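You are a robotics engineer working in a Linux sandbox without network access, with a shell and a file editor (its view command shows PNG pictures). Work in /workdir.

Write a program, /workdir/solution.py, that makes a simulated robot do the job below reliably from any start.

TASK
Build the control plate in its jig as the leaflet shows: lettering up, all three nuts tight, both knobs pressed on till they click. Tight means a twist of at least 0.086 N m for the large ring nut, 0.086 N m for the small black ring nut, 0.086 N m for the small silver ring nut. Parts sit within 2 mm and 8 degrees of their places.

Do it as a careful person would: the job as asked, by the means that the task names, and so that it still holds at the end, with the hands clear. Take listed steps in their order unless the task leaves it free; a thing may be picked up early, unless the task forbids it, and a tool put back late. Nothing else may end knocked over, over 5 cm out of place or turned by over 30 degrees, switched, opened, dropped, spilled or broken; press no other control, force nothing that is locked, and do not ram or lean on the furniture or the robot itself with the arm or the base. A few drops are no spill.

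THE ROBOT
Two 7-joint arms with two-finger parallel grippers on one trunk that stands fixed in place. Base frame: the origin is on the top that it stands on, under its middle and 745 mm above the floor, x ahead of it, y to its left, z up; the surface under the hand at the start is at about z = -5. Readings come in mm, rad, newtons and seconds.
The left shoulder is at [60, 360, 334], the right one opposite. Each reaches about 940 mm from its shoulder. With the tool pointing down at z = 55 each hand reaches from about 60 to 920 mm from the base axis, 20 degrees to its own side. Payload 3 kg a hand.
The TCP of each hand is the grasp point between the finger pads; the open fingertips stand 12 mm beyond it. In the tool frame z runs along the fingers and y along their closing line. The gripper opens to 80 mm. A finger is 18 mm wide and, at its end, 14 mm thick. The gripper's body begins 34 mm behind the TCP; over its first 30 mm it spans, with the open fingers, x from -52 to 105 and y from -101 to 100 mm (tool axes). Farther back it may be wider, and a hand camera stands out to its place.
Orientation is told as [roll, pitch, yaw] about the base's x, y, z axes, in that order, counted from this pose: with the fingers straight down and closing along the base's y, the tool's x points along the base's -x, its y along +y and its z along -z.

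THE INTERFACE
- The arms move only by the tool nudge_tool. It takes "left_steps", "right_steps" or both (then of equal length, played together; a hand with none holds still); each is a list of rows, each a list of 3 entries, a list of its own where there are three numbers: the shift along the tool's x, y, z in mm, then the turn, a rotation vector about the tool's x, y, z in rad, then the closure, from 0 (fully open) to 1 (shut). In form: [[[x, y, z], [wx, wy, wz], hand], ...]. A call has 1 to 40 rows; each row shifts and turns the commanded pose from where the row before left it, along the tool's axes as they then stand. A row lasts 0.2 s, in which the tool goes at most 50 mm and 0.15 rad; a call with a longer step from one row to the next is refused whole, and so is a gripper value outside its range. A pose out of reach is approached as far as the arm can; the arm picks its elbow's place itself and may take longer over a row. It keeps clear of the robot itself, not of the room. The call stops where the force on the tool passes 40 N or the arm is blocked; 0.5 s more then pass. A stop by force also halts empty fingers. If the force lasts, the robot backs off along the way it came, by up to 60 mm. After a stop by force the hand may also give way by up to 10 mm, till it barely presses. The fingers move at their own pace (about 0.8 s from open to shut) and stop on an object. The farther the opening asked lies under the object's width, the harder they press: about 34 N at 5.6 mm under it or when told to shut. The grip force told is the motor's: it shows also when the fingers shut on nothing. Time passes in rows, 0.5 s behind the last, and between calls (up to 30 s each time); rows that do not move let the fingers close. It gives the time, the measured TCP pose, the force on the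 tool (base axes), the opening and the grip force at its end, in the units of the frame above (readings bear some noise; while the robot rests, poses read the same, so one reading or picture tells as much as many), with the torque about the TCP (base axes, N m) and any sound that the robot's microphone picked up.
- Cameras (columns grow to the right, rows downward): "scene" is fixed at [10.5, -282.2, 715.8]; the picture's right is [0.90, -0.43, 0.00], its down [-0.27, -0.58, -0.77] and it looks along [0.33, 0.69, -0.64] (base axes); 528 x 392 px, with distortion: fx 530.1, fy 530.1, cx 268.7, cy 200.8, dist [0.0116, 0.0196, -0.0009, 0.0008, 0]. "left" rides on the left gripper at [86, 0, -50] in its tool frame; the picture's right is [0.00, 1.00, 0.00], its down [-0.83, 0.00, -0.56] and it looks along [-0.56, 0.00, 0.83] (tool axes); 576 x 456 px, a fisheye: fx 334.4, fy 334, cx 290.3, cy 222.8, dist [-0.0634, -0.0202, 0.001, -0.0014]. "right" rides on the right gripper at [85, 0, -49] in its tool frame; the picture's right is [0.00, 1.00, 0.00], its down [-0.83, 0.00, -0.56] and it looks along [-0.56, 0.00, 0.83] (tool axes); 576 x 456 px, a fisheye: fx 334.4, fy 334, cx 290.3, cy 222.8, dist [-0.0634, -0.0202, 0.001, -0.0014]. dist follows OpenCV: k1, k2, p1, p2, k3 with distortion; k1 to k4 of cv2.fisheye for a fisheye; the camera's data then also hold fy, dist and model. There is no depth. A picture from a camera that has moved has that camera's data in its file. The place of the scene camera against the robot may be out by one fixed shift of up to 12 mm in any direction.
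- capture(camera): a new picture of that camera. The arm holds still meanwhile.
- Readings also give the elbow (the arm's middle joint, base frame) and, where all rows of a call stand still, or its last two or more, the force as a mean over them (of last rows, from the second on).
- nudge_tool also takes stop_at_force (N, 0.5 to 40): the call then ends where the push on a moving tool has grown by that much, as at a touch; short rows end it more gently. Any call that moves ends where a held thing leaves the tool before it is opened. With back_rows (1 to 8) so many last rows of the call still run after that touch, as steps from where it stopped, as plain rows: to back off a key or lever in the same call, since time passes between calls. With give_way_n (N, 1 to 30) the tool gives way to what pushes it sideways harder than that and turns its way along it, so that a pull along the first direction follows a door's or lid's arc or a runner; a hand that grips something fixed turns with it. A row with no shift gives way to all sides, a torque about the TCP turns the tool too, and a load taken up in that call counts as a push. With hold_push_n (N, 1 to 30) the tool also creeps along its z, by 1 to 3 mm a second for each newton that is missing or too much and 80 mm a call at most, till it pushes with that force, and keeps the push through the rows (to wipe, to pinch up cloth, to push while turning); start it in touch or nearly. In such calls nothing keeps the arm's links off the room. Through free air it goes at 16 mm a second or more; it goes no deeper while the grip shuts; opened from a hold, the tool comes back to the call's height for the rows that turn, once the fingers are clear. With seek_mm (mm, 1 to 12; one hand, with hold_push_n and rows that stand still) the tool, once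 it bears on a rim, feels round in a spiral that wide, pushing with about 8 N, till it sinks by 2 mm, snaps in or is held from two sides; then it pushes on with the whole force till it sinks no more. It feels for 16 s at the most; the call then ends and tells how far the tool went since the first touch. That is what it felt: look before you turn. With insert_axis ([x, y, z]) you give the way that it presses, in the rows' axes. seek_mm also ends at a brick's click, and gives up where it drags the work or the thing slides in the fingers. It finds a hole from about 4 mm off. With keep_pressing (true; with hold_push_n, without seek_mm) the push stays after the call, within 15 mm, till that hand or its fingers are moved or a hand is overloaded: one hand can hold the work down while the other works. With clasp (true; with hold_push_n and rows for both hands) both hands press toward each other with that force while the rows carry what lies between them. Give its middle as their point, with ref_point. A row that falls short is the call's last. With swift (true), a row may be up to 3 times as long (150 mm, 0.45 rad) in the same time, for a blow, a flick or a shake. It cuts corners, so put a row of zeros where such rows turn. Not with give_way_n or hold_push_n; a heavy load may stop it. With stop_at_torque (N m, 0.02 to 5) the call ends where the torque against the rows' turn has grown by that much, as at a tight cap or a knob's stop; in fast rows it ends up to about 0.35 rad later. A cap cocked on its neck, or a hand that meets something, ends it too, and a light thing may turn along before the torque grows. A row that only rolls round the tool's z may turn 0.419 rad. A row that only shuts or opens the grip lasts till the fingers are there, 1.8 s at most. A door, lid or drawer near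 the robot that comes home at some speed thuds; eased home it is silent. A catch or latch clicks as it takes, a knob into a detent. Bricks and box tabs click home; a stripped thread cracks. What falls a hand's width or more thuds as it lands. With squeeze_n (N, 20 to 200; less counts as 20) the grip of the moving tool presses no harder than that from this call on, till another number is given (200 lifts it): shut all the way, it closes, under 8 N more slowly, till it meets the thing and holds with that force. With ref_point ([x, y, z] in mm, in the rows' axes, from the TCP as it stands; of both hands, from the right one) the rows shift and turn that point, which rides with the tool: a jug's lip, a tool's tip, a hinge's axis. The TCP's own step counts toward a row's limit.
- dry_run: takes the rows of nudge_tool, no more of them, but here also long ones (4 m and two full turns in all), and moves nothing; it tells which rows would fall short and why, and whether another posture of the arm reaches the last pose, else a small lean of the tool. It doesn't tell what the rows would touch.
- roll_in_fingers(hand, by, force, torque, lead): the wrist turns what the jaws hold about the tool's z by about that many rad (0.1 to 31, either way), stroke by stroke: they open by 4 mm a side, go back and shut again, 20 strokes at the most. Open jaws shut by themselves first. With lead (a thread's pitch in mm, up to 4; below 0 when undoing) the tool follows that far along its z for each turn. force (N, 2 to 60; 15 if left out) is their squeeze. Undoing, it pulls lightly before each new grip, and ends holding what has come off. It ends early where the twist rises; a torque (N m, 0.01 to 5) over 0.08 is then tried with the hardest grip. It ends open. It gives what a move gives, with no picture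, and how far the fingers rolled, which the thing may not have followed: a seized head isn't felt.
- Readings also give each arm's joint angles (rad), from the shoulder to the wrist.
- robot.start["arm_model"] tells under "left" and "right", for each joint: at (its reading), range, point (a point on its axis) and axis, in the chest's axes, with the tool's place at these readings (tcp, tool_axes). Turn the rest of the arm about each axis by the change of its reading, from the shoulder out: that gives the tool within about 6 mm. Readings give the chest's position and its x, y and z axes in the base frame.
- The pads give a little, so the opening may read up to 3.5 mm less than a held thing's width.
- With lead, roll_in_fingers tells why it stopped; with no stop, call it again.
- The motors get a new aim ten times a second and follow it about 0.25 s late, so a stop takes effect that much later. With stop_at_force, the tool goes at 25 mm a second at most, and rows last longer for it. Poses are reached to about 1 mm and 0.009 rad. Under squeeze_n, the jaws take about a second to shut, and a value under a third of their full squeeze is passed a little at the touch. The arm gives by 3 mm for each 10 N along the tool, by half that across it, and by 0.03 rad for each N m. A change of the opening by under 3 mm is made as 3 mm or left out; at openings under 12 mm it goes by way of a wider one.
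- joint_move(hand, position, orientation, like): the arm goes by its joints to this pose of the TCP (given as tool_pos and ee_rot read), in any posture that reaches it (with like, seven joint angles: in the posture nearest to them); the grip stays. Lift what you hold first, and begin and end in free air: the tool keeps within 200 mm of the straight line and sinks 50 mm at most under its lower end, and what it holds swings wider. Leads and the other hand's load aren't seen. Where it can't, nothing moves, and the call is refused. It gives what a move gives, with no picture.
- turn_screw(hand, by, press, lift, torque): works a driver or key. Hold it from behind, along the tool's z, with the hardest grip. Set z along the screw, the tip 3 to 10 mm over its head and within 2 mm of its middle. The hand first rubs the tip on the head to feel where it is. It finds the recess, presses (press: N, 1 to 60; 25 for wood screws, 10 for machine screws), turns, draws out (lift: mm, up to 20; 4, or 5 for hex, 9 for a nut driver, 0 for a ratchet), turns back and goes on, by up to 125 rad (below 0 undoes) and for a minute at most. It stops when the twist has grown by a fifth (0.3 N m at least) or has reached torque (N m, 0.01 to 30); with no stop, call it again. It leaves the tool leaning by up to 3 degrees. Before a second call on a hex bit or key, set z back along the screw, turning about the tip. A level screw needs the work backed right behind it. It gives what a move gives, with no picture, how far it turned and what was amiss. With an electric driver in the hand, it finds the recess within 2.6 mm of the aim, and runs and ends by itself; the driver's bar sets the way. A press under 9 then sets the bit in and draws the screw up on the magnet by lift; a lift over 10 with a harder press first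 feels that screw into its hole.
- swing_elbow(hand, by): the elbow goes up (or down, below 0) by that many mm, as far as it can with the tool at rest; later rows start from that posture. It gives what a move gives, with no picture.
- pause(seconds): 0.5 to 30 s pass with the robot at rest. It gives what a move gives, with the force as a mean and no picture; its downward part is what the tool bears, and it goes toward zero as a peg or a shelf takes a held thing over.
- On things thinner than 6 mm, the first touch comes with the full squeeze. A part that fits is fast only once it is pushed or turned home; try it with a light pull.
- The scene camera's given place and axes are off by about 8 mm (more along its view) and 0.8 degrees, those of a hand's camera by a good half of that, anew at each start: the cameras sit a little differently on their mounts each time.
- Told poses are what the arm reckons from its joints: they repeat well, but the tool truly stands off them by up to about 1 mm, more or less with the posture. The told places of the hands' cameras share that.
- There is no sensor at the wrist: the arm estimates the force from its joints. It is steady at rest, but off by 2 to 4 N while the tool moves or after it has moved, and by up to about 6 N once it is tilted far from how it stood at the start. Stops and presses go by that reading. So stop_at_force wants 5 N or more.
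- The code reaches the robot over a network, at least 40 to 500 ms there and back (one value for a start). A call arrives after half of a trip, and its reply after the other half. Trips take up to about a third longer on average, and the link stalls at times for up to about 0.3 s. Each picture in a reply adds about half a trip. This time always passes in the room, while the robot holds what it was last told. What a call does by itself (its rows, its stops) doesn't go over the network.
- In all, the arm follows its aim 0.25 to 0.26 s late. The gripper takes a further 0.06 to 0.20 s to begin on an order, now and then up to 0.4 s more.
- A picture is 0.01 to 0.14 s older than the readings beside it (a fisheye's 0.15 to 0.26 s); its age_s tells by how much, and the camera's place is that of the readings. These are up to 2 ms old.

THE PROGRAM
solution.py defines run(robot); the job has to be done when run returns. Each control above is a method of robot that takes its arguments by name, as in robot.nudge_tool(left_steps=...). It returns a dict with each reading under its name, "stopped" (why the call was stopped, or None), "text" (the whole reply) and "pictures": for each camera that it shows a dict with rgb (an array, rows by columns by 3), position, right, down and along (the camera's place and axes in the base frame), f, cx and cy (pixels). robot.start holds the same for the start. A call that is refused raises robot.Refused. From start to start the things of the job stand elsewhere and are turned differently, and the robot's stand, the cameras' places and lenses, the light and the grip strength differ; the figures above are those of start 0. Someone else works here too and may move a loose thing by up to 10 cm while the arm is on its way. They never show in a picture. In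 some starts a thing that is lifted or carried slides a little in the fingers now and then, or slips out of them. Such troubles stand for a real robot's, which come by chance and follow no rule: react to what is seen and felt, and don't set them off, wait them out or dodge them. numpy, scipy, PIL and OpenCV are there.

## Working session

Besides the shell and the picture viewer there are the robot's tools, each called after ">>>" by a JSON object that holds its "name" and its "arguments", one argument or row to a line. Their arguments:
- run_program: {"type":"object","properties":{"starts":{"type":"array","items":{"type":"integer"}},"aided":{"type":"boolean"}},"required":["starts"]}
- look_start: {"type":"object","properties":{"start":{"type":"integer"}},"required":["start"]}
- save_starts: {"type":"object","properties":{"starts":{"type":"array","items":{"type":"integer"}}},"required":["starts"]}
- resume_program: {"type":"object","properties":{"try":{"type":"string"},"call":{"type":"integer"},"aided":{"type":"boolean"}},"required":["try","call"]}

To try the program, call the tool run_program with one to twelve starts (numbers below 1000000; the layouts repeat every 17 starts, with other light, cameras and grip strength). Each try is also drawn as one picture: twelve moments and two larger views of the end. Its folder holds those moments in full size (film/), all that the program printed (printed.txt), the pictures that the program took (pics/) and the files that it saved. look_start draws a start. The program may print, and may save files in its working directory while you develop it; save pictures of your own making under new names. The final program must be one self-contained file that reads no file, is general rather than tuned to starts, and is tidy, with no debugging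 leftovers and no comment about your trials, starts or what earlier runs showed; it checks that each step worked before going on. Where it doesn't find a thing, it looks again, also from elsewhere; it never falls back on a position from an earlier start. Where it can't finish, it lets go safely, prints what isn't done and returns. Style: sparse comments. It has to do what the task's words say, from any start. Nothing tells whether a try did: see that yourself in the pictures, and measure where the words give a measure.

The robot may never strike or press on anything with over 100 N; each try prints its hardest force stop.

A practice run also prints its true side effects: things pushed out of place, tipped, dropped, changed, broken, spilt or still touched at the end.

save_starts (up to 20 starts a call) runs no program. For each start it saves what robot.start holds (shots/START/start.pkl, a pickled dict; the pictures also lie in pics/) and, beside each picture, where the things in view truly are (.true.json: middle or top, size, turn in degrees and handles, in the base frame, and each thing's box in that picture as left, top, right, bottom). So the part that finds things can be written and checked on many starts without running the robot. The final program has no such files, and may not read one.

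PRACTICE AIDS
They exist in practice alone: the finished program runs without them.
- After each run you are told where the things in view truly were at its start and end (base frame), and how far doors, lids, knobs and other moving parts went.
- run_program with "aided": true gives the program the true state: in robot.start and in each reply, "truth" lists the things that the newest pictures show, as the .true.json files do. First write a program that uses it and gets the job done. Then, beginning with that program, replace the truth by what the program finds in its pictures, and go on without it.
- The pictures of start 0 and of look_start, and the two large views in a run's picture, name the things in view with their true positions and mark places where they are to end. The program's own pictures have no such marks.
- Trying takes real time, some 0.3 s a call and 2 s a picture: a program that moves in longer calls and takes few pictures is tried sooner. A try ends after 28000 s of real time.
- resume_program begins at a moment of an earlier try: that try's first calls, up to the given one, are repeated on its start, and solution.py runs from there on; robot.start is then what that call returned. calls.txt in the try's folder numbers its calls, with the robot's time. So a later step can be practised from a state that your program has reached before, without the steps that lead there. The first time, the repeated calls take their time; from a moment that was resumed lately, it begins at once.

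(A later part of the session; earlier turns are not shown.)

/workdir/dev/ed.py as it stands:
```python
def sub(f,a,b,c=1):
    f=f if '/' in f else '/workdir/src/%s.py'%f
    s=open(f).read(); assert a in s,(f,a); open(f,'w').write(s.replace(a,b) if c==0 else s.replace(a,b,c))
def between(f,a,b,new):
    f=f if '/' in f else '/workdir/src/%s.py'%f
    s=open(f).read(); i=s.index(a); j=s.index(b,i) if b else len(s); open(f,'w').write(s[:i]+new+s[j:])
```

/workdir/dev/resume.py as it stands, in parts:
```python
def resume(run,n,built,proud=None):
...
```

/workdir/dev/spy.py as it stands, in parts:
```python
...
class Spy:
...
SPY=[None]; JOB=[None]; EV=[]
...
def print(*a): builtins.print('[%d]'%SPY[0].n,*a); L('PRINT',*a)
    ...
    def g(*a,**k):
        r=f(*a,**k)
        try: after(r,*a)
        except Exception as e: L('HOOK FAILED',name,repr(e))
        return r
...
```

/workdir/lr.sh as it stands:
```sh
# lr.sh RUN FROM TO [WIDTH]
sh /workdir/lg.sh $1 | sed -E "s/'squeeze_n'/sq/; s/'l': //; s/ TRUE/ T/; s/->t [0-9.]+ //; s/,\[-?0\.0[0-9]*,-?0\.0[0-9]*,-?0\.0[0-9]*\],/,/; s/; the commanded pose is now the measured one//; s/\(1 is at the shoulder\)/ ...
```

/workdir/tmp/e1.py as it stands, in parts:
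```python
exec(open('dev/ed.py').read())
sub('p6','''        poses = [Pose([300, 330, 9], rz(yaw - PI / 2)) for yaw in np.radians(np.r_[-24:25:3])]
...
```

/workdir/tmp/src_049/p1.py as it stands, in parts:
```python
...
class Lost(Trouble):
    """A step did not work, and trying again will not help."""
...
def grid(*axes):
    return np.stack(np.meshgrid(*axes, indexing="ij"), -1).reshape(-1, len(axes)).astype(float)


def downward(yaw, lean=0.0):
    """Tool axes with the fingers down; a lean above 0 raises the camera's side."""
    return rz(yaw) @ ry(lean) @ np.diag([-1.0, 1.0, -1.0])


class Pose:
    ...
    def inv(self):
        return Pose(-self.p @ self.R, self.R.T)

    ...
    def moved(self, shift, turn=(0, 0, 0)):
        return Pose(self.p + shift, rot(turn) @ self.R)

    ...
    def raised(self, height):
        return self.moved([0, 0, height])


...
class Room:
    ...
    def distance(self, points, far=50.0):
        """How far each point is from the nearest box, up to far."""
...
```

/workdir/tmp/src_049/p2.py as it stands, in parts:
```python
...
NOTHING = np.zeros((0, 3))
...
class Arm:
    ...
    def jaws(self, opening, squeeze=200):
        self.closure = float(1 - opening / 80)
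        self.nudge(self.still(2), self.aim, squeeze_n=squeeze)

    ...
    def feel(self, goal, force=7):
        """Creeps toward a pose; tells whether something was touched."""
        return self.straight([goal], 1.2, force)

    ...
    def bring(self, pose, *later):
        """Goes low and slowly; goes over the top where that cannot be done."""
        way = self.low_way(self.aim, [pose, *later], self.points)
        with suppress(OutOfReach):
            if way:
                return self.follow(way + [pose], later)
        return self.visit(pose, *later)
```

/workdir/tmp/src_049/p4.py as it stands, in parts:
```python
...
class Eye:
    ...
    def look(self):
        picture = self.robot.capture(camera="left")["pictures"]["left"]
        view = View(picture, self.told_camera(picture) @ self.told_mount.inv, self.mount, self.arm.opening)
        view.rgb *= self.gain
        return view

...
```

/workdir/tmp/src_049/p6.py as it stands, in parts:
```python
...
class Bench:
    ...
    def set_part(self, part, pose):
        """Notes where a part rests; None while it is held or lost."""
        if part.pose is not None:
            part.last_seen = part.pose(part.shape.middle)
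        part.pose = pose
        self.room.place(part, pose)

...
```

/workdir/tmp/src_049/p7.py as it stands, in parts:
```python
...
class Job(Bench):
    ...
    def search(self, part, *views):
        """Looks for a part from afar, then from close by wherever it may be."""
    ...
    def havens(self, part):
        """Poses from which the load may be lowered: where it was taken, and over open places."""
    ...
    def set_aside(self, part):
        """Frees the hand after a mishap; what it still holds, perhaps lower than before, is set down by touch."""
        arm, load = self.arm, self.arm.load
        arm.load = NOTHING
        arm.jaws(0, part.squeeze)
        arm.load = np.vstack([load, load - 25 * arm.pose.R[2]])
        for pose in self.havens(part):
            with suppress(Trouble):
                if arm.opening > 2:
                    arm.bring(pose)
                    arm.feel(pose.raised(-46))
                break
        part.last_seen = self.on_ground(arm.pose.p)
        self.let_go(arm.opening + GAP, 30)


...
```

View /workdir/runs/051_start7019/film.png

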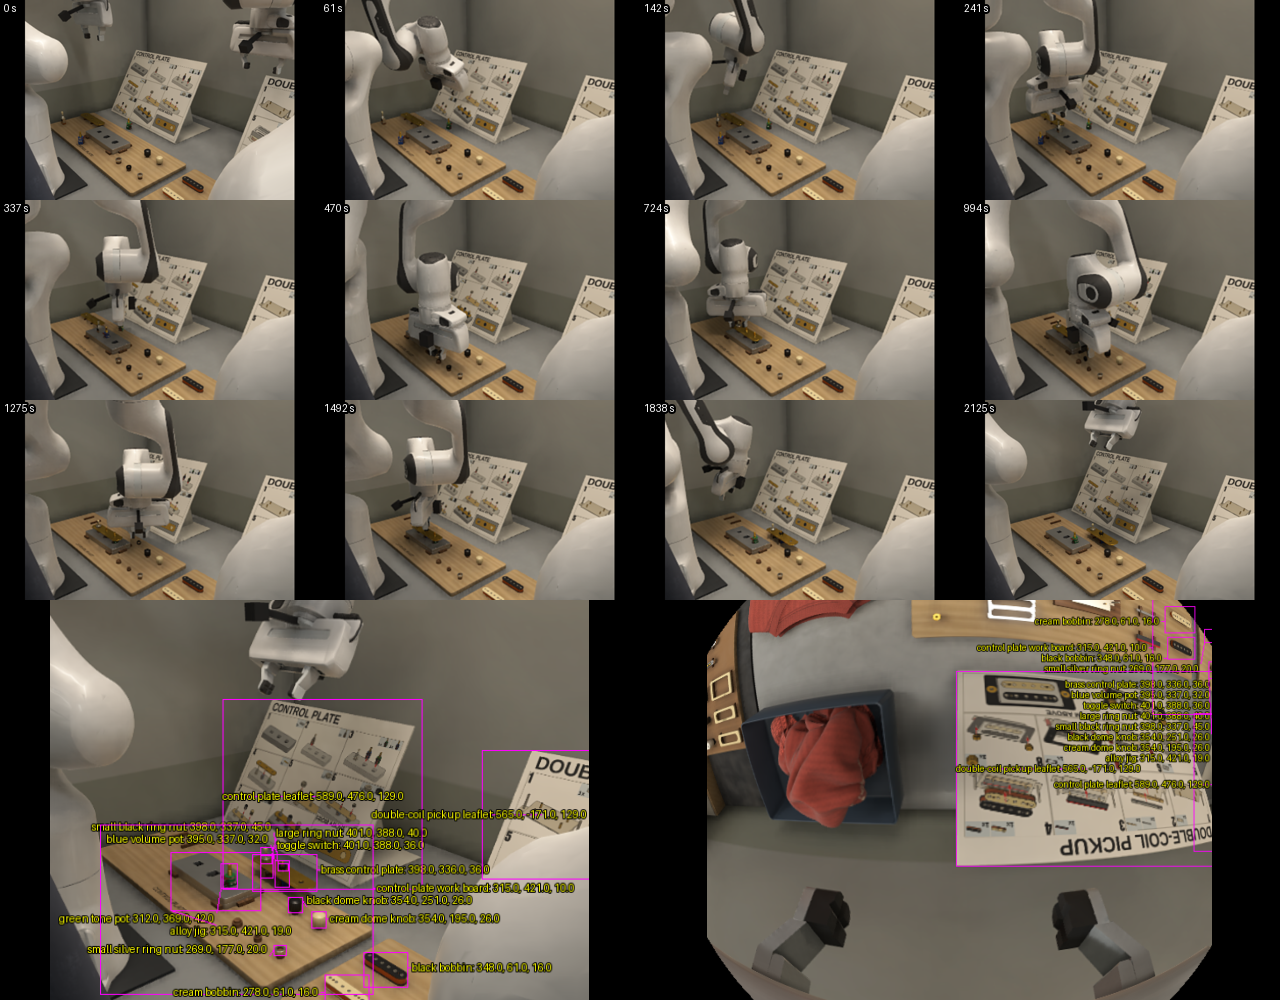

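```bash
cd /workdir && ls runs/051_start7019/pics | grep png | tr '\n' ' '; echo; grep -a capture runs/051_start7019/calls.txt | awk '{printf "%s@%s ",$1,$2}'; echo; grep -a roll_in runs/051_start7019/calls.txt | awk '{printf "%s@%s ",$1,$2}'; echo; cat dev/spy.py; cat d.sh lq.sh lg.sh; ls dev
```

```text
000_left.png 000_right.png 000_scene.png 001_left.png 005_left.png 012_left.png 018_left.png 025_left.png 031_left.png 039_left.png 069_left.png 074_left.png 077_left.png 084_left.png 1006_left.png 100_left.png 1012_left.png 1021_left.png 1031_left.png 1056_left.png 1065_left.png 1074_left.png 1094_left.png 1101_left.png 1110_left.png 1119_left.png 1128_left.png 1136_left.png 113_left.png 1142_left.png 1149_left.png 1156_left.png 1163_left.png 1168_left.png 1175_left.png 1183_left.png 1190_left.png 1197_left.png 1203_left.png 1210_left.png 1219_left.png 1226_left.png 1230_left.png 124_left.png 154_left.png 166_left.png 174_left.png 203_left.png 216_left.png 226_left.png 233_left.png 256_left.png 273_left.png 274_left.png 292_left.png 312_left.png 331_left.png 339_left.png 416_left.png 487_left.png 541_left.png 550_left.png 569_left.png 576_left.png 585_left.png 595_left.png 605_left.png 611_left.png 620_left.png 629_left.png 639_left.png 645_left.png 654_left.png 668_left.png 685_left.png 692_left.png 711_left.png 718_left.png 726_left.png 736_left.png 743_left.png 749_left.png 758_left.png 769_left.png 776_left.png 782_left.png 800_left.png 806_left.png 813_left.png 820_left.png 839_left.png 890_left.png 898_left.png 907_left.png 915_left.png 924_left.png 930_left.png 937_left.png 944_left.png 952_left.png 959_left.png 966_left.png 973_left.png 979_left.png 985_left.png 992_left.png 998_left.png 
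1@0.2 4@6.5 10@20.6 15@25.9 20@48.2 25@64.0 31@83.7 56@125.0 60@147.1 62@155.5 68@182.0 82@207.2 94@219.8 104@252.5 131@284.3 143@296.0 150@310.7 177@348.1 189@359.6 199@372.3 205@386.2 227@416.4 243@431.7 244@432.2 261@461.0 280@488.0 298@504.9 306@511.8 379@635.4 446@766.4 498@877.4 506@894.0 525@922.3 532@937.3 540@948.4 549@993.9 559@1011.6 565@1024.8 574@1036.7 582@1077.4 592@1094.6 598@1107.3 607@1119.2 620@1170.3 637@1191.5 644@1195.9 662@1222.9 669@1232.2 677@1274.2 686@1288.4 693@1300.9 699@1309.0 707@1350.5 718@1369.7 725@1381.8 731@1389.6 748@1422.4 754@1433.8 761@1443.8 768@1462.3 787@1487.0 837@1558.0 844@1572.0 853@1584.3 861@1598.1 870@1609.4 876@1621.1 883@1635.1 890@1645.1 897@1657.8 904@1666.7 911@1680.9 918@1693.9 924@1701.9 930@1711.8 937@1720.6 943@1731.6 950@1744.4 956@1752.1 965@1767.2 975@1783.3 1000@1830.7 1008@1845.8 1017@1861.2 1037@1902.0 1044@1914.7 1053@1929.4 1061@1942.6 1070@1954.2 1078@1969.8 1084@1981.3 1091@1990.1 1098@2001.3 1105@2011.7 1110@2021.4 1117@2034.6 1124@2043.8 1131@2056.0 1138@2065.2 1144@2076.1 1151@2089.0 1160@2104.0 1167@2115.0 1171@2118.2 
334@550.6 339@561.4 344@571.9 349@582.6 354@593.1 359@604.1 364@615.0 369@625.9 386@649.4 391@660.0 396@670.7 401@681.7 406@692.2 411@703.1 416@713.7 421@724.3 426@735.3 431@745.8 436@756.8 453@780.3 458@791.0 463@802.1 468@813.1 473@823.8 478@834.5 483@845.4 488@860.6 493@873.8 

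import pickle, time
np.set_printoptions(precision=3,suppress=True,linewidth=200)
class Spy:
    def __init__(s,robot):
        s.r=robot; s.start=robot.start; s.Refused=robot.Refused; s.n=0; s.f=open('log.txt','w'); s.last=robot.start; s.meta={0:s.slim(robot.start)}; s.T={}
        s.tr(robot.start); s.t0=time.time()
    def slim(s,r): return {k:v for k,v in r.items() if k.startswith('left_') or k in('truth','time_s')}
    def tr(s,r):
        for t in r.get('truth') or []: s.T[t['name']]=t
    def log(s,*a): builtins.print(*a,file=s.f,flush=True)
    def __getattr__(s,name):
        def call(**k):
            d={a:(np.round(b,3).tolist() if a not in('hand','camera') and not isinstance(b,bool) else b) for a,b in k.items() if not a.endswith('steps') and a!='hand'}
            for a in k:
                if a.endswith('steps'): d[a[0]]=(len(k[a]),np.sum([r[0] for r in k[a]],0).round(1).tolist(),np.sum([r[1] for r in k[a]],0).round(3).tolist(),round(k[a][-1][2],2))
            try: r=getattr(s.r,name)(**k)
            except s.r.Refused as e:
                s.log('   REFUSED',name,d,e,'from',s.last['left_joint angles']); raise
            s.n+=1; s.tr(r)
            if name=='dry_run':
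                if 'short' in r['text']: s.log(s.n,'dry',d,r['text'])
            elif name=='capture':
                s.meta[s.n]=dict(s.slim(s.last),truth=r.get('truth')); s.log(s.n,'capture',d)
                pickle.dump(dict(s.meta[s.n],pictures=r['pictures']),open('c%03d.pkl'%s.n,'wb'))
            else:
                s.last=r
                extra=[l for l in r['text'].split('\n') if not l.startswith(('left_','right_','chest','time_s','left joints allow','right joints allow'))]
                s.log(s.n,name,d,'->t',r['time_s'],'p',r['left_tool_pos'],r['left_ee_rot'],'F',r['left_ft_force'],'T',r['left_ft_torque'][2],'w',r['left_opening'],r['left_finger_force'],'q',np.round(r['left_joint angles'],2).tolist(),*extra)
            return r
        return call
TN={'toggle switch':'toggle switch','blue pot':'blue volume pot','green pot':'green tone pot','plate':'brass control plate','large nut':'large ring nut','black nut':'small black ring nut','silver nut':'small silver ring nut','black knob':'black dome knob','cream knob':'cream dome knob'}
def true_jig(T):
    j=T['alloy jig']; return Pose([*j['centre'][:2],j['foot_top_z'][0]],rz(np.radians(j['yaw'])))
def true_foot(T):
    l=T['control plate leaflet']; return Pose([*l['centre'][:2],l['foot_top_z'][0]],rz(np.radians(l['yaw'])))@Pose([0,-97,0])
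def true_pose(T,part):
    t=T[TN[part.name]]; P=Pose([*t['centre'][:2],t['foot_top_z'][0]],rz(np.radians(t['yaw'])))
    return P@Pose([0,3.2,0]) if part.kind=='pot' else P

import builtins
def pd(A,B): d=A.inv@B; return np.r_[d.p,np.degrees(rotvec(d.R))].round(1).tolist()
def desc(P):
    R=P.R; lean=np.degrees(np.arctan2(R[2,0],-R[2,2])); yaw=np.degrees(np.arctan2(-R[0,1],R[1,1])); return '(%.0f %.0f %.0f y%.0f l%.0f)'%(*P.p,yaw,lean)
SPY=[None]; JOB=[None]; EV=[]
def L(*a): SPY[0].log('   ##',*a)
def print(*a): builtins.print('[%d]'%SPY[0].n,*a); L('PRINT',*a)
def pk(P): return None if P is None else (P.p,P.R)
def hook(cls,name,after):
    f=getattr(cls,name); static=isinstance(cls.__dict__.get(name),staticmethod)
    def g(*a,**k):
        r=f(*a,**k)
        try: after(r,*a)
        except Exception as e: L('HOOK FAILED',name,repr(e))
        return r
    setattr(cls,name,staticmethod(g) if static else g)
def tr(part):
    t=SPY[0].T.get(TN[part.name]); return '' if t is None else 'TRUE %s y%s t%s %s'%(t['centre'],t['yaw'],t['tilt'],t['foot_top_z'])
def state(job):
    if job.jig is not None: pickle.dump(dict(cal=[pk(m) for m in (job.eye.told_mount,job.eye.mount,job.jig,job.foot)],parts=[pk(p.pose) for p in job.parts],proud=[p.proud for p in job.parts],gain=job.eye.gain),open('s%03d.pkl'%SPY[0].n,'wb'))
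def _look(v,eye): v.n=SPY[0].n
hook(Eye,'look',_look)
def _cal(r,eye,views,jigs):
    L('cal',np.round(r,2),(eye.mount.p-eye.told_mount.p).round(1),rotvec(eye.mount.R@eye.told_mount.R.T)); pickle.dump([pk(m) for m in (eye.told_mount,eye.mount,fit(views[1],JIG,jigs[1],LEVEL)[0])],open('cal.pkl','wb'))
hook(Eye,'calibrate',_cal)
def _plan(t,job,part,*a):
    state(job); L('PLAN',part.name,*([None] if t is None else ['cost %.1f w %.1f dare %d'%(t.cost,t.grip.width,job.room.daring),t.grip.tool.p.round(),desc(part.pose@t.grip.tool),desc(job.jig@t.goal@t.grip.tool),t.final,t.goal.p.round(),'tilt %.0f'%np.degrees(t.goal.tilt)]))
hook(Job,'next_transfer',_plan)
hook(Bench,'resolve',lambda r,job,views,part,near: L('resolve',[v.n for v in views],'%.2f'%r[1],r[0].p.round(1),'tilt %.0f'%np.degrees(r[0].tilt)))
_fit=fit; FITS=[]
def fit(view,shape,pose,spread,*a,**k):
    P,s=_fit(view,shape,pose,spread,*a,**k); FITS.append(round(s,2)); return P,s
def _bel(r,job,view,part,pose,score,*a):
    L('seen' if r else 'NOTSEEN',part.name,'c%d'%view.n,round(score,2),pose.p.round(1),'yaw %.1f tilt %.1f'%(np.degrees(pose.yaw),np.degrees(pose.tilt)),tr(part)); EV.append(('seen',view.n,part.name,pk(pose),score,r))
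hook(Job,'accept',_bel)
hook(Bench,'over_seat',lambda r,job,view,part: L('over_seat',part.name,'score %.2f proud %.1f'%r[1:]))
def _ih(r,job,view,part,tool): L('in hand',part.name,pd(tool,r),FITS[-4:],tr(part)); EV.append(('hand',view.n,part.name,pk(tool),pk(r)))
hook(Job,'in_hand',_ih)
LJ=[None]
hook(Bench,'refit_jig',lambda r,job,*a: (L('jig',pd(job.jig,r),FITS[-1]),LJ.__setitem__(0,r)))
hook(Job,'put',lambda r,job,part,t,tool: L('put',part.name,pd(LJ[0]@t.goal if t.final else job.jig@t.goal,job.arm.pose@r.inv)))
hook(Job,'build',lambda r,job,part: r and (L('BUILT',part.name,tr(part)),state(job)))
hook(Job,'__init__',lambda r,job,robot: JOB.__setitem__(0,job))
_run=run
def run(robot):
    SPY[0]=Spy(robot)
    try: _run(SPY[0])
    finally: pickle.dump(EV,open('ev.pkl','wb'))
    JOB[0].eye.look(); print('real %.0f s'%(time.time()-SPY[0].t0))
cd /workdir; cat src/p?.py dev/spy.py $1 > solution.py; python3 -m py_compile solution.py
# compact log: lq.sh RUN FROM TO [WIDTH]
sh /workdir/lr.sh $1 $2 $3 900 | sed -E "s/J \{\[[^]]*\],\}/J/; s/ T -?[0-9.]+ w/ w/; s/left hand //g; s/would fall short: row [0-9,]* //; s/the arm would //; s/no clear posture reaches the last pose from here/no posture/; s/it does with the tool turned by/turn/; s/ rad about the base axes//; s/ TRUE.*//; s/ T \[.*//" | cut -c1-${4:-260}
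sed -E "s/'like': \[[^]]*\],? ?//; s/'orientation': \[[^]]*\]//; s/'position': //; s/nudge_tool/N/; s/joint_move/J/; s/'stop_at_force'/sf/; s/stopped in row ([0-9]+) \(left hand\): the force on the tool changed by as much as was asked.*/TOUCH \1/; s/ ?stops so far: [0-9]+, the hardest at [0-9]+ N//; s/, /,/g" /workdir/runs/$1/log.txt | grep -v "capture"
all.sh
ba.py
base.py
blk.py
cam.py
dbg.py
dry.py
e1.py
e10.py
e2.py
e3.py
e4.py
e5.py
e6.py
e7.py
e8.py
e9.py
ed.py
fake.py
front.py
hu.py
ih.py
kin.py
kin2.py
lay.py
lowj.py
mc.py
mc2.py
mf.py
mont.py
nat.py
off.py
pf.py
ref.py
resume.py
rl.py
slips.py
spy.py
st.py
t1.py
t6.py
t8.py
tcol.py
tlead.py
tper.py
tplan.py
troute.py
tru.py
tw.py
v1.py
v2.py
v3.py
v4.py
v5.py
v6.py
v7.py
v8.py
vh.py
```

```bash
cd /workdir && cp solution.py tmp/final_050.py && sh d.sh && python3 - <<'E'
import glob,numpy as np,cv2
t=[]
for n in (776,782,800,806,813,820,839,890,898,907,915,924,930,937,944,952,959,966,973,979,985,992,998,1006,1012,1021,1031,1056,1065,1074):
    im=cv2.resize(cv2.imread('runs/051_start7019/pics/%03d_left.png'%n)[30:430,48:528],(320,267),interpolation=cv2.INTER_AREA)
    cv2.putText(im,str(n),(5,20),0,0.7,(0,255,255),2); t.append(im)
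cv2.imwrite('tmp/m.png',np.vstack([np.hstack(t[i:i+6]) for i in range(0,30,6)]))
E
```

```text
(no output)
```

View /workdir/tmp/m.png

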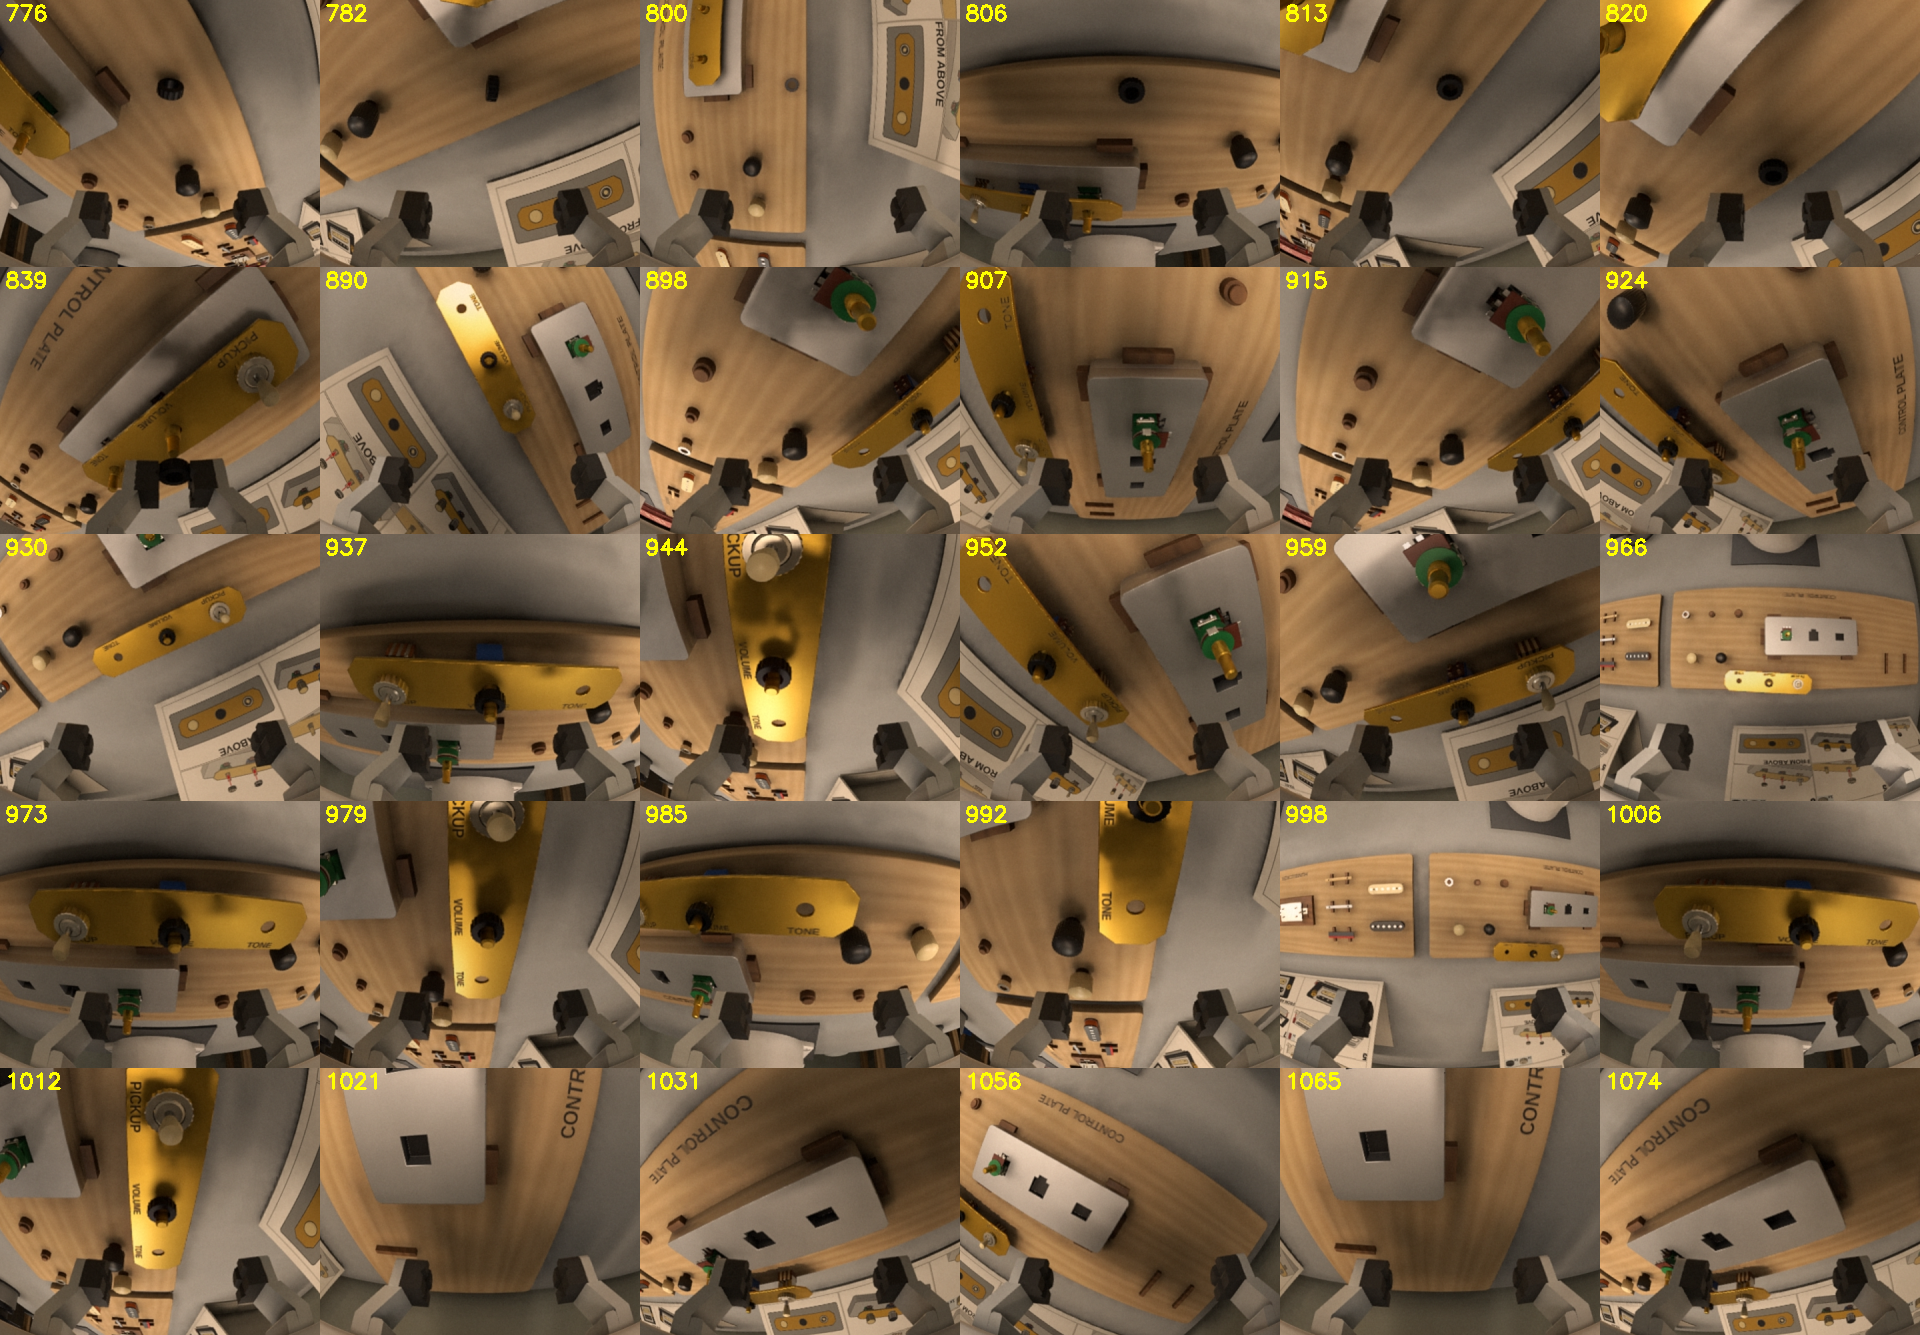

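>>> {"name": "run_program", "arguments": {
  "starts": [7019]
}}

```text
start 7019: the program ran to its end; ended at 1871 s after 1039 calls; force stops 0; side effects: none; picture: runs/052_start7019/film.png
truly, at the start (base frame, mm): toggle switch middle [267.0, 666.0, 36.0], turned -90.0 degrees; blue volume pot middle [245.0, 464.0, 32.0], turned 52.0 degrees; green tone pot middle [448.0, 477.0, 18.0], turned 10.0 degrees; brass control plate middle [367.0, 620.0, 18.0], turned -90.0 degrees; large ring nut middle [270.0, 281.0, 20.0], turned -90.0 degrees; small black ring nut middle [269.0, 229.0, 20.0], turned -90.0 degrees; black dome knob middle [354.0, 251.0, 26.0], turned -90.0 degrees; small silver ring nut middle [269.0, 177.0, 20.0], turned -90.0 degrees; cream dome knob middle [354.0, 195.0, 26.0], turned -90.0 degrees; double-coil pickup leaflet middle [565.0, -171.0, 129.0], turned -90.0 degrees; alloy jig middle [316.0, 421.0, 19.0], turned -90.0 degrees; control plate leaflet middle [589.0, 476.0, 129.0], turned -91.0 degrees; control plate work board middle [316.0, 421.0, 10.0], turned -90.0 degrees; bar magnet middle [364.0, -39.0, 19.0], turned -90.0 degrees; black bobbin middle [348.0, 61.0, 16.0], turned -90.0 degrees; steel keeper bar middle [307.0, -39.0, 19.0], turned -90.0 degrees
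truly, at the end (base frame, mm): toggle switch middle [316.0, 473.0, 46.0], turned -93.0 degrees; blue volume pot middle [313.0, 421.0, 42.0], turned -93.0 degrees; green tone pot middle [313.0, 369.0, 42.0], turned -93.0 degrees; brass control plate middle [317.0, 421.0, 46.0], turned -90.0 degrees; large ring nut middle [316.0, 473.0, 50.0], turned -108.0 degrees; small black ring nut middle [316.0, 421.0, 50.0], turned -117.0 degrees; black dome knob middle [316.0, 421.0, 63.0], turned -90.0 degrees; small silver ring nut middle [316.0, 369.0, 50.0], turned -111.0 degrees; cream dome knob middle [316.0, 369.0, 63.0], turned -90.0 degrees; alloy jig middle [316.0, 421.0, 19.0], turned -90.0 degrees; control plate leaflet middle [589.0, 476.0, 129.0], turned -91.0 degrees; control plate work board middle [316.0, 421.0, 10.0], turned -90.0 degrees; double-coil pickup leaflet middle [565.0, -171.0, 129.0], turned -90.0 degrees; black bobbin middle [348.0, 61.0, 16.0], turned -90.0 degrees; cream bobbin middle [278.0, 61.0, 16.0], turned -90.0 degrees
[1039] real 1977 s
```

```bash
cd /workdir && sed -n '768,838p' runs/051_start7019/calls.txt | awk '{printf "%s@%s:%s  ",$1,$2,substr($4,1,3)}'; echo; cat dev/resume.py; ls runs/052_start7019/s*.pkl | tr '\n' ' '; sh lg.sh 049_start5111 | grep -a -B8 "fingers met" | cut -c1-230
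```

```text
768@1462.3:cap  769@1462.6:dry  770@1467.2:nud  771@1468.0:nud  772@1469.7:nud  773@1469.9:dry  774@1471.4:nud  775@1472.3:dry  776@1473.8:nud  777@1474.0:dry  778@1477.1:nud  779@1477.4:dry  780@1480.4:nud  781@1481.4:joi  782@1481.6:dry  783@1484.2:nud  784@1485.3:joi  785@1485.5:dry  786@1486.8:nud  787@1487.0:cap  788@1487.6:dry  789@1488.5:nud  790@1488.6:dry  791@1490.1:nud  792@1490.3:dry  793@1491.8:nud  794@1492.9:nud  795@1493.9:dry  796@1497.2:nud  797@1497.4:dry  798@1500.4:nud  799@1500.7:dry  800@1503.5:nud  801@1503.7:dry  802@1506.6:nud  803@1506.8:dry  804@1509.7:nud  805@1509.8:dry  806@1514.0:nud  807@1514.5:dry  808@1516.6:nud  809@1516.8:dry  810@1518.0:nud  811@1518.5:dry  812@1520.5:nud  813@1520.7:dry  814@1522.0:nud  815@1523.0:dry  816@1526.7:nud  817@1526.8:dry  818@1529.9:nud  819@1530.1:dry  820@1532.9:nud  821@1533.2:dry  822@1536.2:nud  823@1536.5:dry  824@1539.5:nud  825@1539.7:dry  826@1542.6:nud  827@1542.8:dry  828@1545.0:nud  829@1545.2:dry  830@1547.0:nud  831@1548.3:nud  832@1548.5:dry  833@1550.8:nud  834@1553.7:joi  835@1556.0:joi  836@1557.7:nud  837@1558.0:cap  838@1562.8:nud  

def resume(run,n,built,proud=None):
    s=pickle.load(open('/workdir/runs/%s/s%03d.pkl'%(run,n),'rb'))
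    def survey(job):
        job.eye.told_mount,job.eye.mount,jig,foot=[Pose(*a) for a in s['cal']]
        job.eye.gain=s.get('gain',job.eye.gain); job.set_jig(jig); job.set_leaflet(foot)
        for i,(p,q) in enumerate(zip(job.parts,s['parts'])): job.set_part(p,q and Pose(*q)); p.proud=0 if i<built else proud if i==built else None
        for p in job.parts[:built]: job.room.place(p,jig@p.seat)
    Job.survey=survey; b=Job.persist
    Job.persist=lambda job,step,part: None if job.parts.index(part)<built else b(job,step,part)
runs/052_start7019/s025.pkl runs/052_start7019/s060.pkl runs/052_start7019/s1035.pkl runs/052_start7019/s112.pkl runs/052_start7019/s155.pkl runs/052_start7019/s164.pkl runs/052_start7019/s210.pkl runs/052_start7019/s452.pkl runs/052_start7019/s694.pkl runs/052_start7019/s931.pkl runs/052_start7019/s984.pkl 572 N {sf: 12,'l': (6,[-0.1,-0.1,-22.0],[0.0,0.001,0.001],0.7)} ->t 1159.8 p [295.2,216.6,89.9] [0.0,-0.004,0.0] F [1.3,-1.6,0.7] T 0.2 w 24.2 0.1 q [-0.55,-0.46,1.48,3.0,1.2,0.49,-0.24]
573 N {'squeeze_n': 200,'l': (2,[0,0,0],[0,0,0],0.66)} ->t 1161.6 p [295.3,216.6,89.8] [0.0,-0.004,0.0] F [1.3,-1.7,0.8] T 0.19 w 27.2 0.0 q [-0.55,-0.46,1.48,3.0,1.2,0.49,-0.24]
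574 J {[295.296,216.731,89.664],} ->t 1163.2 p [295.5,216.6,89.9] [0.0,-0.004,0.0] F [2.5,-1.2,0.7] T 0.18 w 27.2 0.1 q [-0.56,-0.51,1.5,2.99,1.25,0.54,-0.27]
   ## jig [-0.5,0.8,0.2,0.0,0.0,-0.1] 0.9
   ## over_seat black nut score 0.67 proud -2.3
   ## seen black nut c575 0.67 [295.4 217.3  46.9] yaw -90.7 tilt 0.0 
577 N {sf: 12,'l': (2,[-0.0,0.6,7.8],[0.0,0.003,-0.0],0.66)} ->t 1165.8 p [295.2,216.9,82.0] [0.0,-0.004,0.0] F [1.4,-0.7,1.5] T 0.17 w 27.2 0.2 q [-0.63,-0.47,1.57,2.98,1.27,0.49,-0.29]
579 N {sf: 7,'l': (19,[-0.1,0.2,22.0],[0.0,0.002,0.0],0.66)} ->t 1170.8 p [295.1,217.8,63.0] [0.0,-0.004,0.0] F [1.6,0.0,2.5] T 0.13 w 27.2 0.1 q [-0.86,-0.43,1.81,2.95,1.38,0.42,-0.39] TOUCH 18
   ## PRINT Trying again: the fingers met something beside the black nut.
```

```bash
cd /workdir && python3 - <<'E'
import glob,numpy as np,cv2
t=[]
for n in (550,569,576,585,595,605,611,620,629,639,645,654,668,685,692,711,718,726,736,743,749,758,769,839):
    im=cv2.imread('runs/051_start7019/pics/%03d_left.png'%n)
    im=cv2.resize(im[30:430,48:528] if n!=839 else im[270:395,215:365],(320,267),interpolation=cv2.INTER_AREA if n!=839 else cv2.INTER_CUBIC)
    if n==839: im=(255*(im/255.)**0.5).astype(np.uint8)
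    cv2.putText(im,str(n),(5,20),0,0.7,(0,255,255),2); t.append(im)
cv2.imwrite('tmp/m.png',np.vstack([np.hstack(t[i:i+6]) for i in range(0,24,6)]))
E
```

```text
(no output)
```

View /workdir/tmp/m.png

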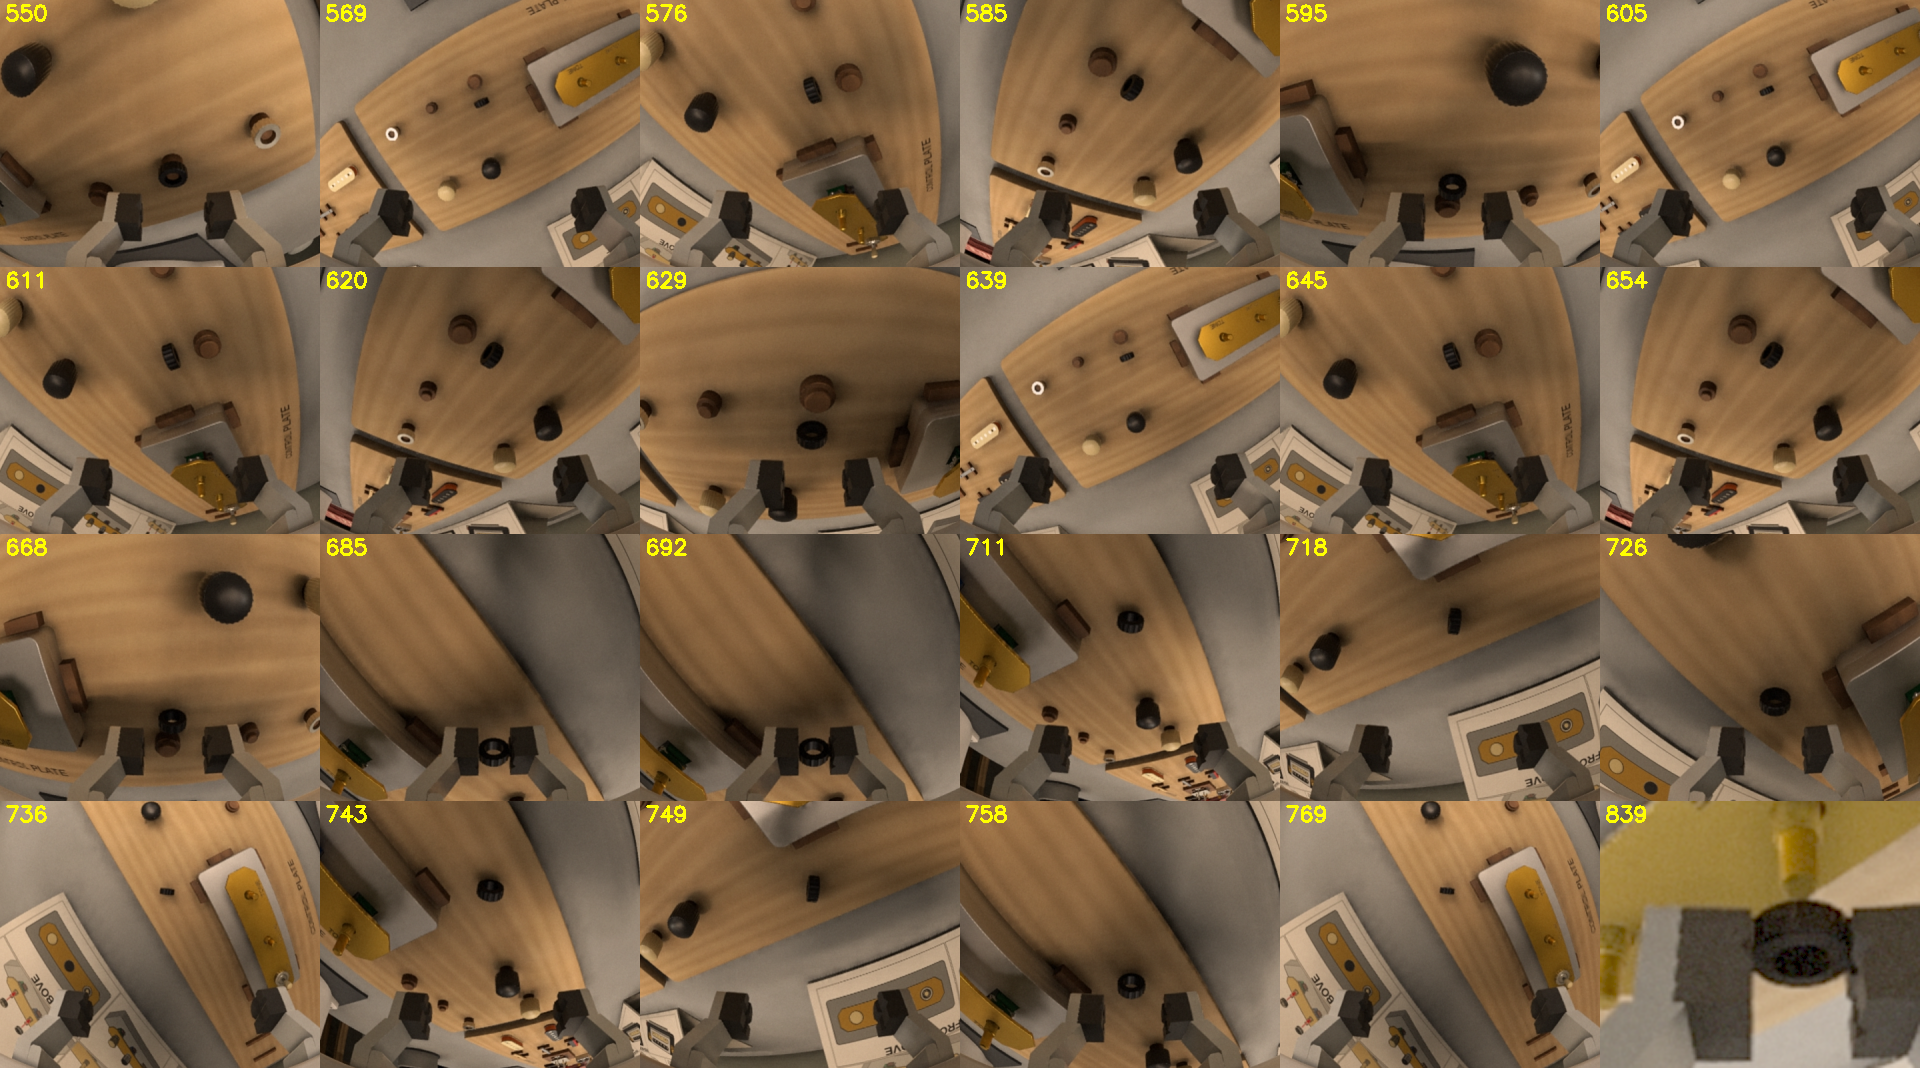

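```bash
cd /workdir && python3 - <<'E'
exec(open('dev/ed.py').read())
sub('p7','''        arm, load = self.arm, self.arm.load
        arm.load = NOTHING
        arm.jaws(0, part.squeeze)
        arm.load = np.vstack([load, load - 25 * arm.pose.R[2]])
        for pose in self.havens(part):
            with suppress(Trouble):
                if arm.opening > 2:
                    arm.bring(pose)
                    arm.feel(pose.raised(-46))
                break
''','''        arm, load = self.arm, self.arm.load
        arm.load = NOTHING
        # Fingers that stand round something else, such as a shaft, may be holding that: they only open.
        if self.room.distance(arm.pose(grid([-9, -3, 3, 9], [0], [-6, 3, 12]))).min() > 1:
            arm.jaws(0, part.squeeze)
            arm.load = np.vstack([load, load - 25 * arm.pose.R[2]])
            for pose in self.havens(part):
                with suppress(Trouble):
                    if arm.opening > 2:
                        arm.bring(pose)
                        arm.feel(pose.raised(-46))
                    break
''')
E
cat dev/resume.py > tmp/r.py; cat >> tmp/r.py <<'E'

resume('052_start7019',452,5)
_sv=Job.survey
def _survey(job):
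    _sv(job); p=job.parts[5]; s=SPY[0].start
    print('START',s['left_tool_pos'],'opening',s['left_opening'],s['left_finger_force'],'jig',job.jig.p)
    job.eye.look(); job.set_part(p,None)
    job.arm.load=Pose([0,0,11],downward(0)).inv(p.shape.hull); job.arm.taken_at=job.arm.pose.moved([80,-80,-50]); job.arm.closure=1.0
    job.set_aside(p)
Job.survey=_survey
_b=Job.build
def _build(job,part):
    if part.name=='silver nut': raise Lost('enough')
    return _b(job,part)
Job.build=_build
E
sh d.sh tmp/r.py; grep -a -h "over_seat" runs/04[5-9]*/log.txt runs/052*/log.txt | python3 -c "
import sys,re,collections,numpy as np
d=collections.defaultdict(list)
for l in sys.stdin:
    m=re.search(r'over_seat (.*) score (\S+) proud (\S+)',l); d[m[1]].append((float(m[2]),float(m[3])))
for k,v in d.items():
    v=np.array(v); g=v[v[:,0]>0.4]; print(k,len(g),np.sort(g[:,1])[:14])
"
```

```text
toggle switch 76 [-2.5 -1.8 -1.6 -1.2 -1.  -0.9 -0.9 -0.8 -0.8 -0.6 -0.6 -0.6 -0.5 -0.3]
blue pot 76 [-1.5 -0.9 -0.6 -0.3 -0.3 -0.2 -0.2 -0.1 -0.1 -0.1 -0.   0.1  0.1  0.1]
green pot 76 [-0.1  0.   0.   0.1  0.2  0.3  0.3  0.3  0.3  0.3  0.3  0.4  0.4  0.4]
plate 65 [-0.3 -0.2 -0.2 -0.1 -0.1 -0.   0.   0.   0.   0.  -0.   0.1  0.1  0.1]
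large nut 185 [-0.   0.3  0.4  0.4  0.4  0.4  0.5  0.5  0.5  0.5  0.5  0.6  0.6  0.7]
black nut 186 [-2.3 -0.1 -0.  -0.   0.1  0.1  0.1  0.2  0.3  0.3  0.4  0.4  0.4  0.5]
silver nut 188 [0.1 0.2 0.4 0.5 0.5 0.5 0.6 0.6 0.6 0.6 0.6 0.6 0.7 0.7]
black knob 73 [0.3 0.3 0.9 0.9 0.9 1.  1.  1.  1.  1.  1.  1.  1.  1.1]
cream knob 73 [0.4 1.1 1.2 1.2 1.2 1.3 1.3 1.3 1.3 1.3 1.3 1.3 1.3 1.3]
```

>>> {"name": "resume_program", "arguments": {
  "try": "051_start7019",
  "call": 793,
  "aided": true
}}

```text
start 7019: the program ran to its end; ended at 1543 s after 31 calls; force stops 0; side effects: none; picture: runs/053_start7019/film.png
truly, at the start (base frame, mm): toggle switch middle [267.0, 666.0, 36.0], turned -90.0 degrees; blue volume pot middle [245.0, 464.0, 32.0], turned 52.0 degrees; green tone pot middle [448.0, 477.0, 18.0], turned 10.0 degrees; brass control plate middle [367.0, 620.0, 18.0], turned -90.0 degrees; large ring nut middle [270.0, 281.0, 20.0], turned -90.0 degrees; small black ring nut middle [269.0, 229.0, 20.0], turned -90.0 degrees; black dome knob middle [354.0, 251.0, 26.0], turned -90.0 degrees; small silver ring nut middle [269.0, 177.0, 20.0], turned -90.0 degrees; cream dome knob middle [354.0, 195.0, 26.0], turned -90.0 degrees; double-coil pickup leaflet middle [565.0, -171.0, 129.0], turned -90.0 degrees; alloy jig middle [316.0, 421.0, 19.0], turned -90.0 degrees; control plate leaflet middle [589.0, 476.0, 129.0], turned -91.0 degrees; control plate work board middle [316.0, 421.0, 10.0], turned -90.0 degrees; bar magnet middle [364.0, -39.0, 19.0], turned -90.0 degrees; black bobbin middle [348.0, 61.0, 16.0], turned -90.0 degrees; steel keeper bar middle [307.0, -39.0, 19.0], turned -90.0 degrees
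truly, at the end (base frame, mm): toggle switch middle [315.0, 473.0, 46.0], turned -93.0 degrees; blue volume pot middle [312.0, 421.0, 42.0], turned -91.0 degrees; green tone pot middle [312.0, 369.0, 42.0], turned -90.0 degrees; brass control plate middle [316.0, 421.0, 46.0], turned -90.0 degrees; large ring nut middle [315.0, 473.0, 50.0], turned -111.0 degrees; small black ring nut middle [316.0, 421.0, 55.0], turned -84.0 degrees; black dome knob middle [354.0, 251.0, 26.0], turned -90.0 degrees; small silver ring nut middle [269.0, 177.0, 20.0], turned -90.0 degrees; cream dome knob middle [354.0, 195.0, 26.0], turned -90.0 degrees; alloy jig middle [315.0, 421.0, 19.0], turned -90.0 degrees; control plate leaflet middle [589.0, 476.0, 129.0], turned -91.0 degrees; control plate work board middle [315.0, 421.0, 10.0], turned -90.0 degrees; double-coil pickup leaflet middle [565.0, -171.0, 129.0], turned -90.0 degrees; black bobbin middle [348.0, 61.0, 16.0], turned -90.0 degrees; cream bobbin middle [278.0, 61.0, 16.0], turned -90.0 degrees
[1] START [315.4, 421.9, 74.4] opening 4.9 25.5 jig [315.247 421.093   9.269]
[24] Stopped: the hand cannot get at the black nut. Not fitted: black nut, silver nut, black knob, cream knob.
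[31] real 42 s
```

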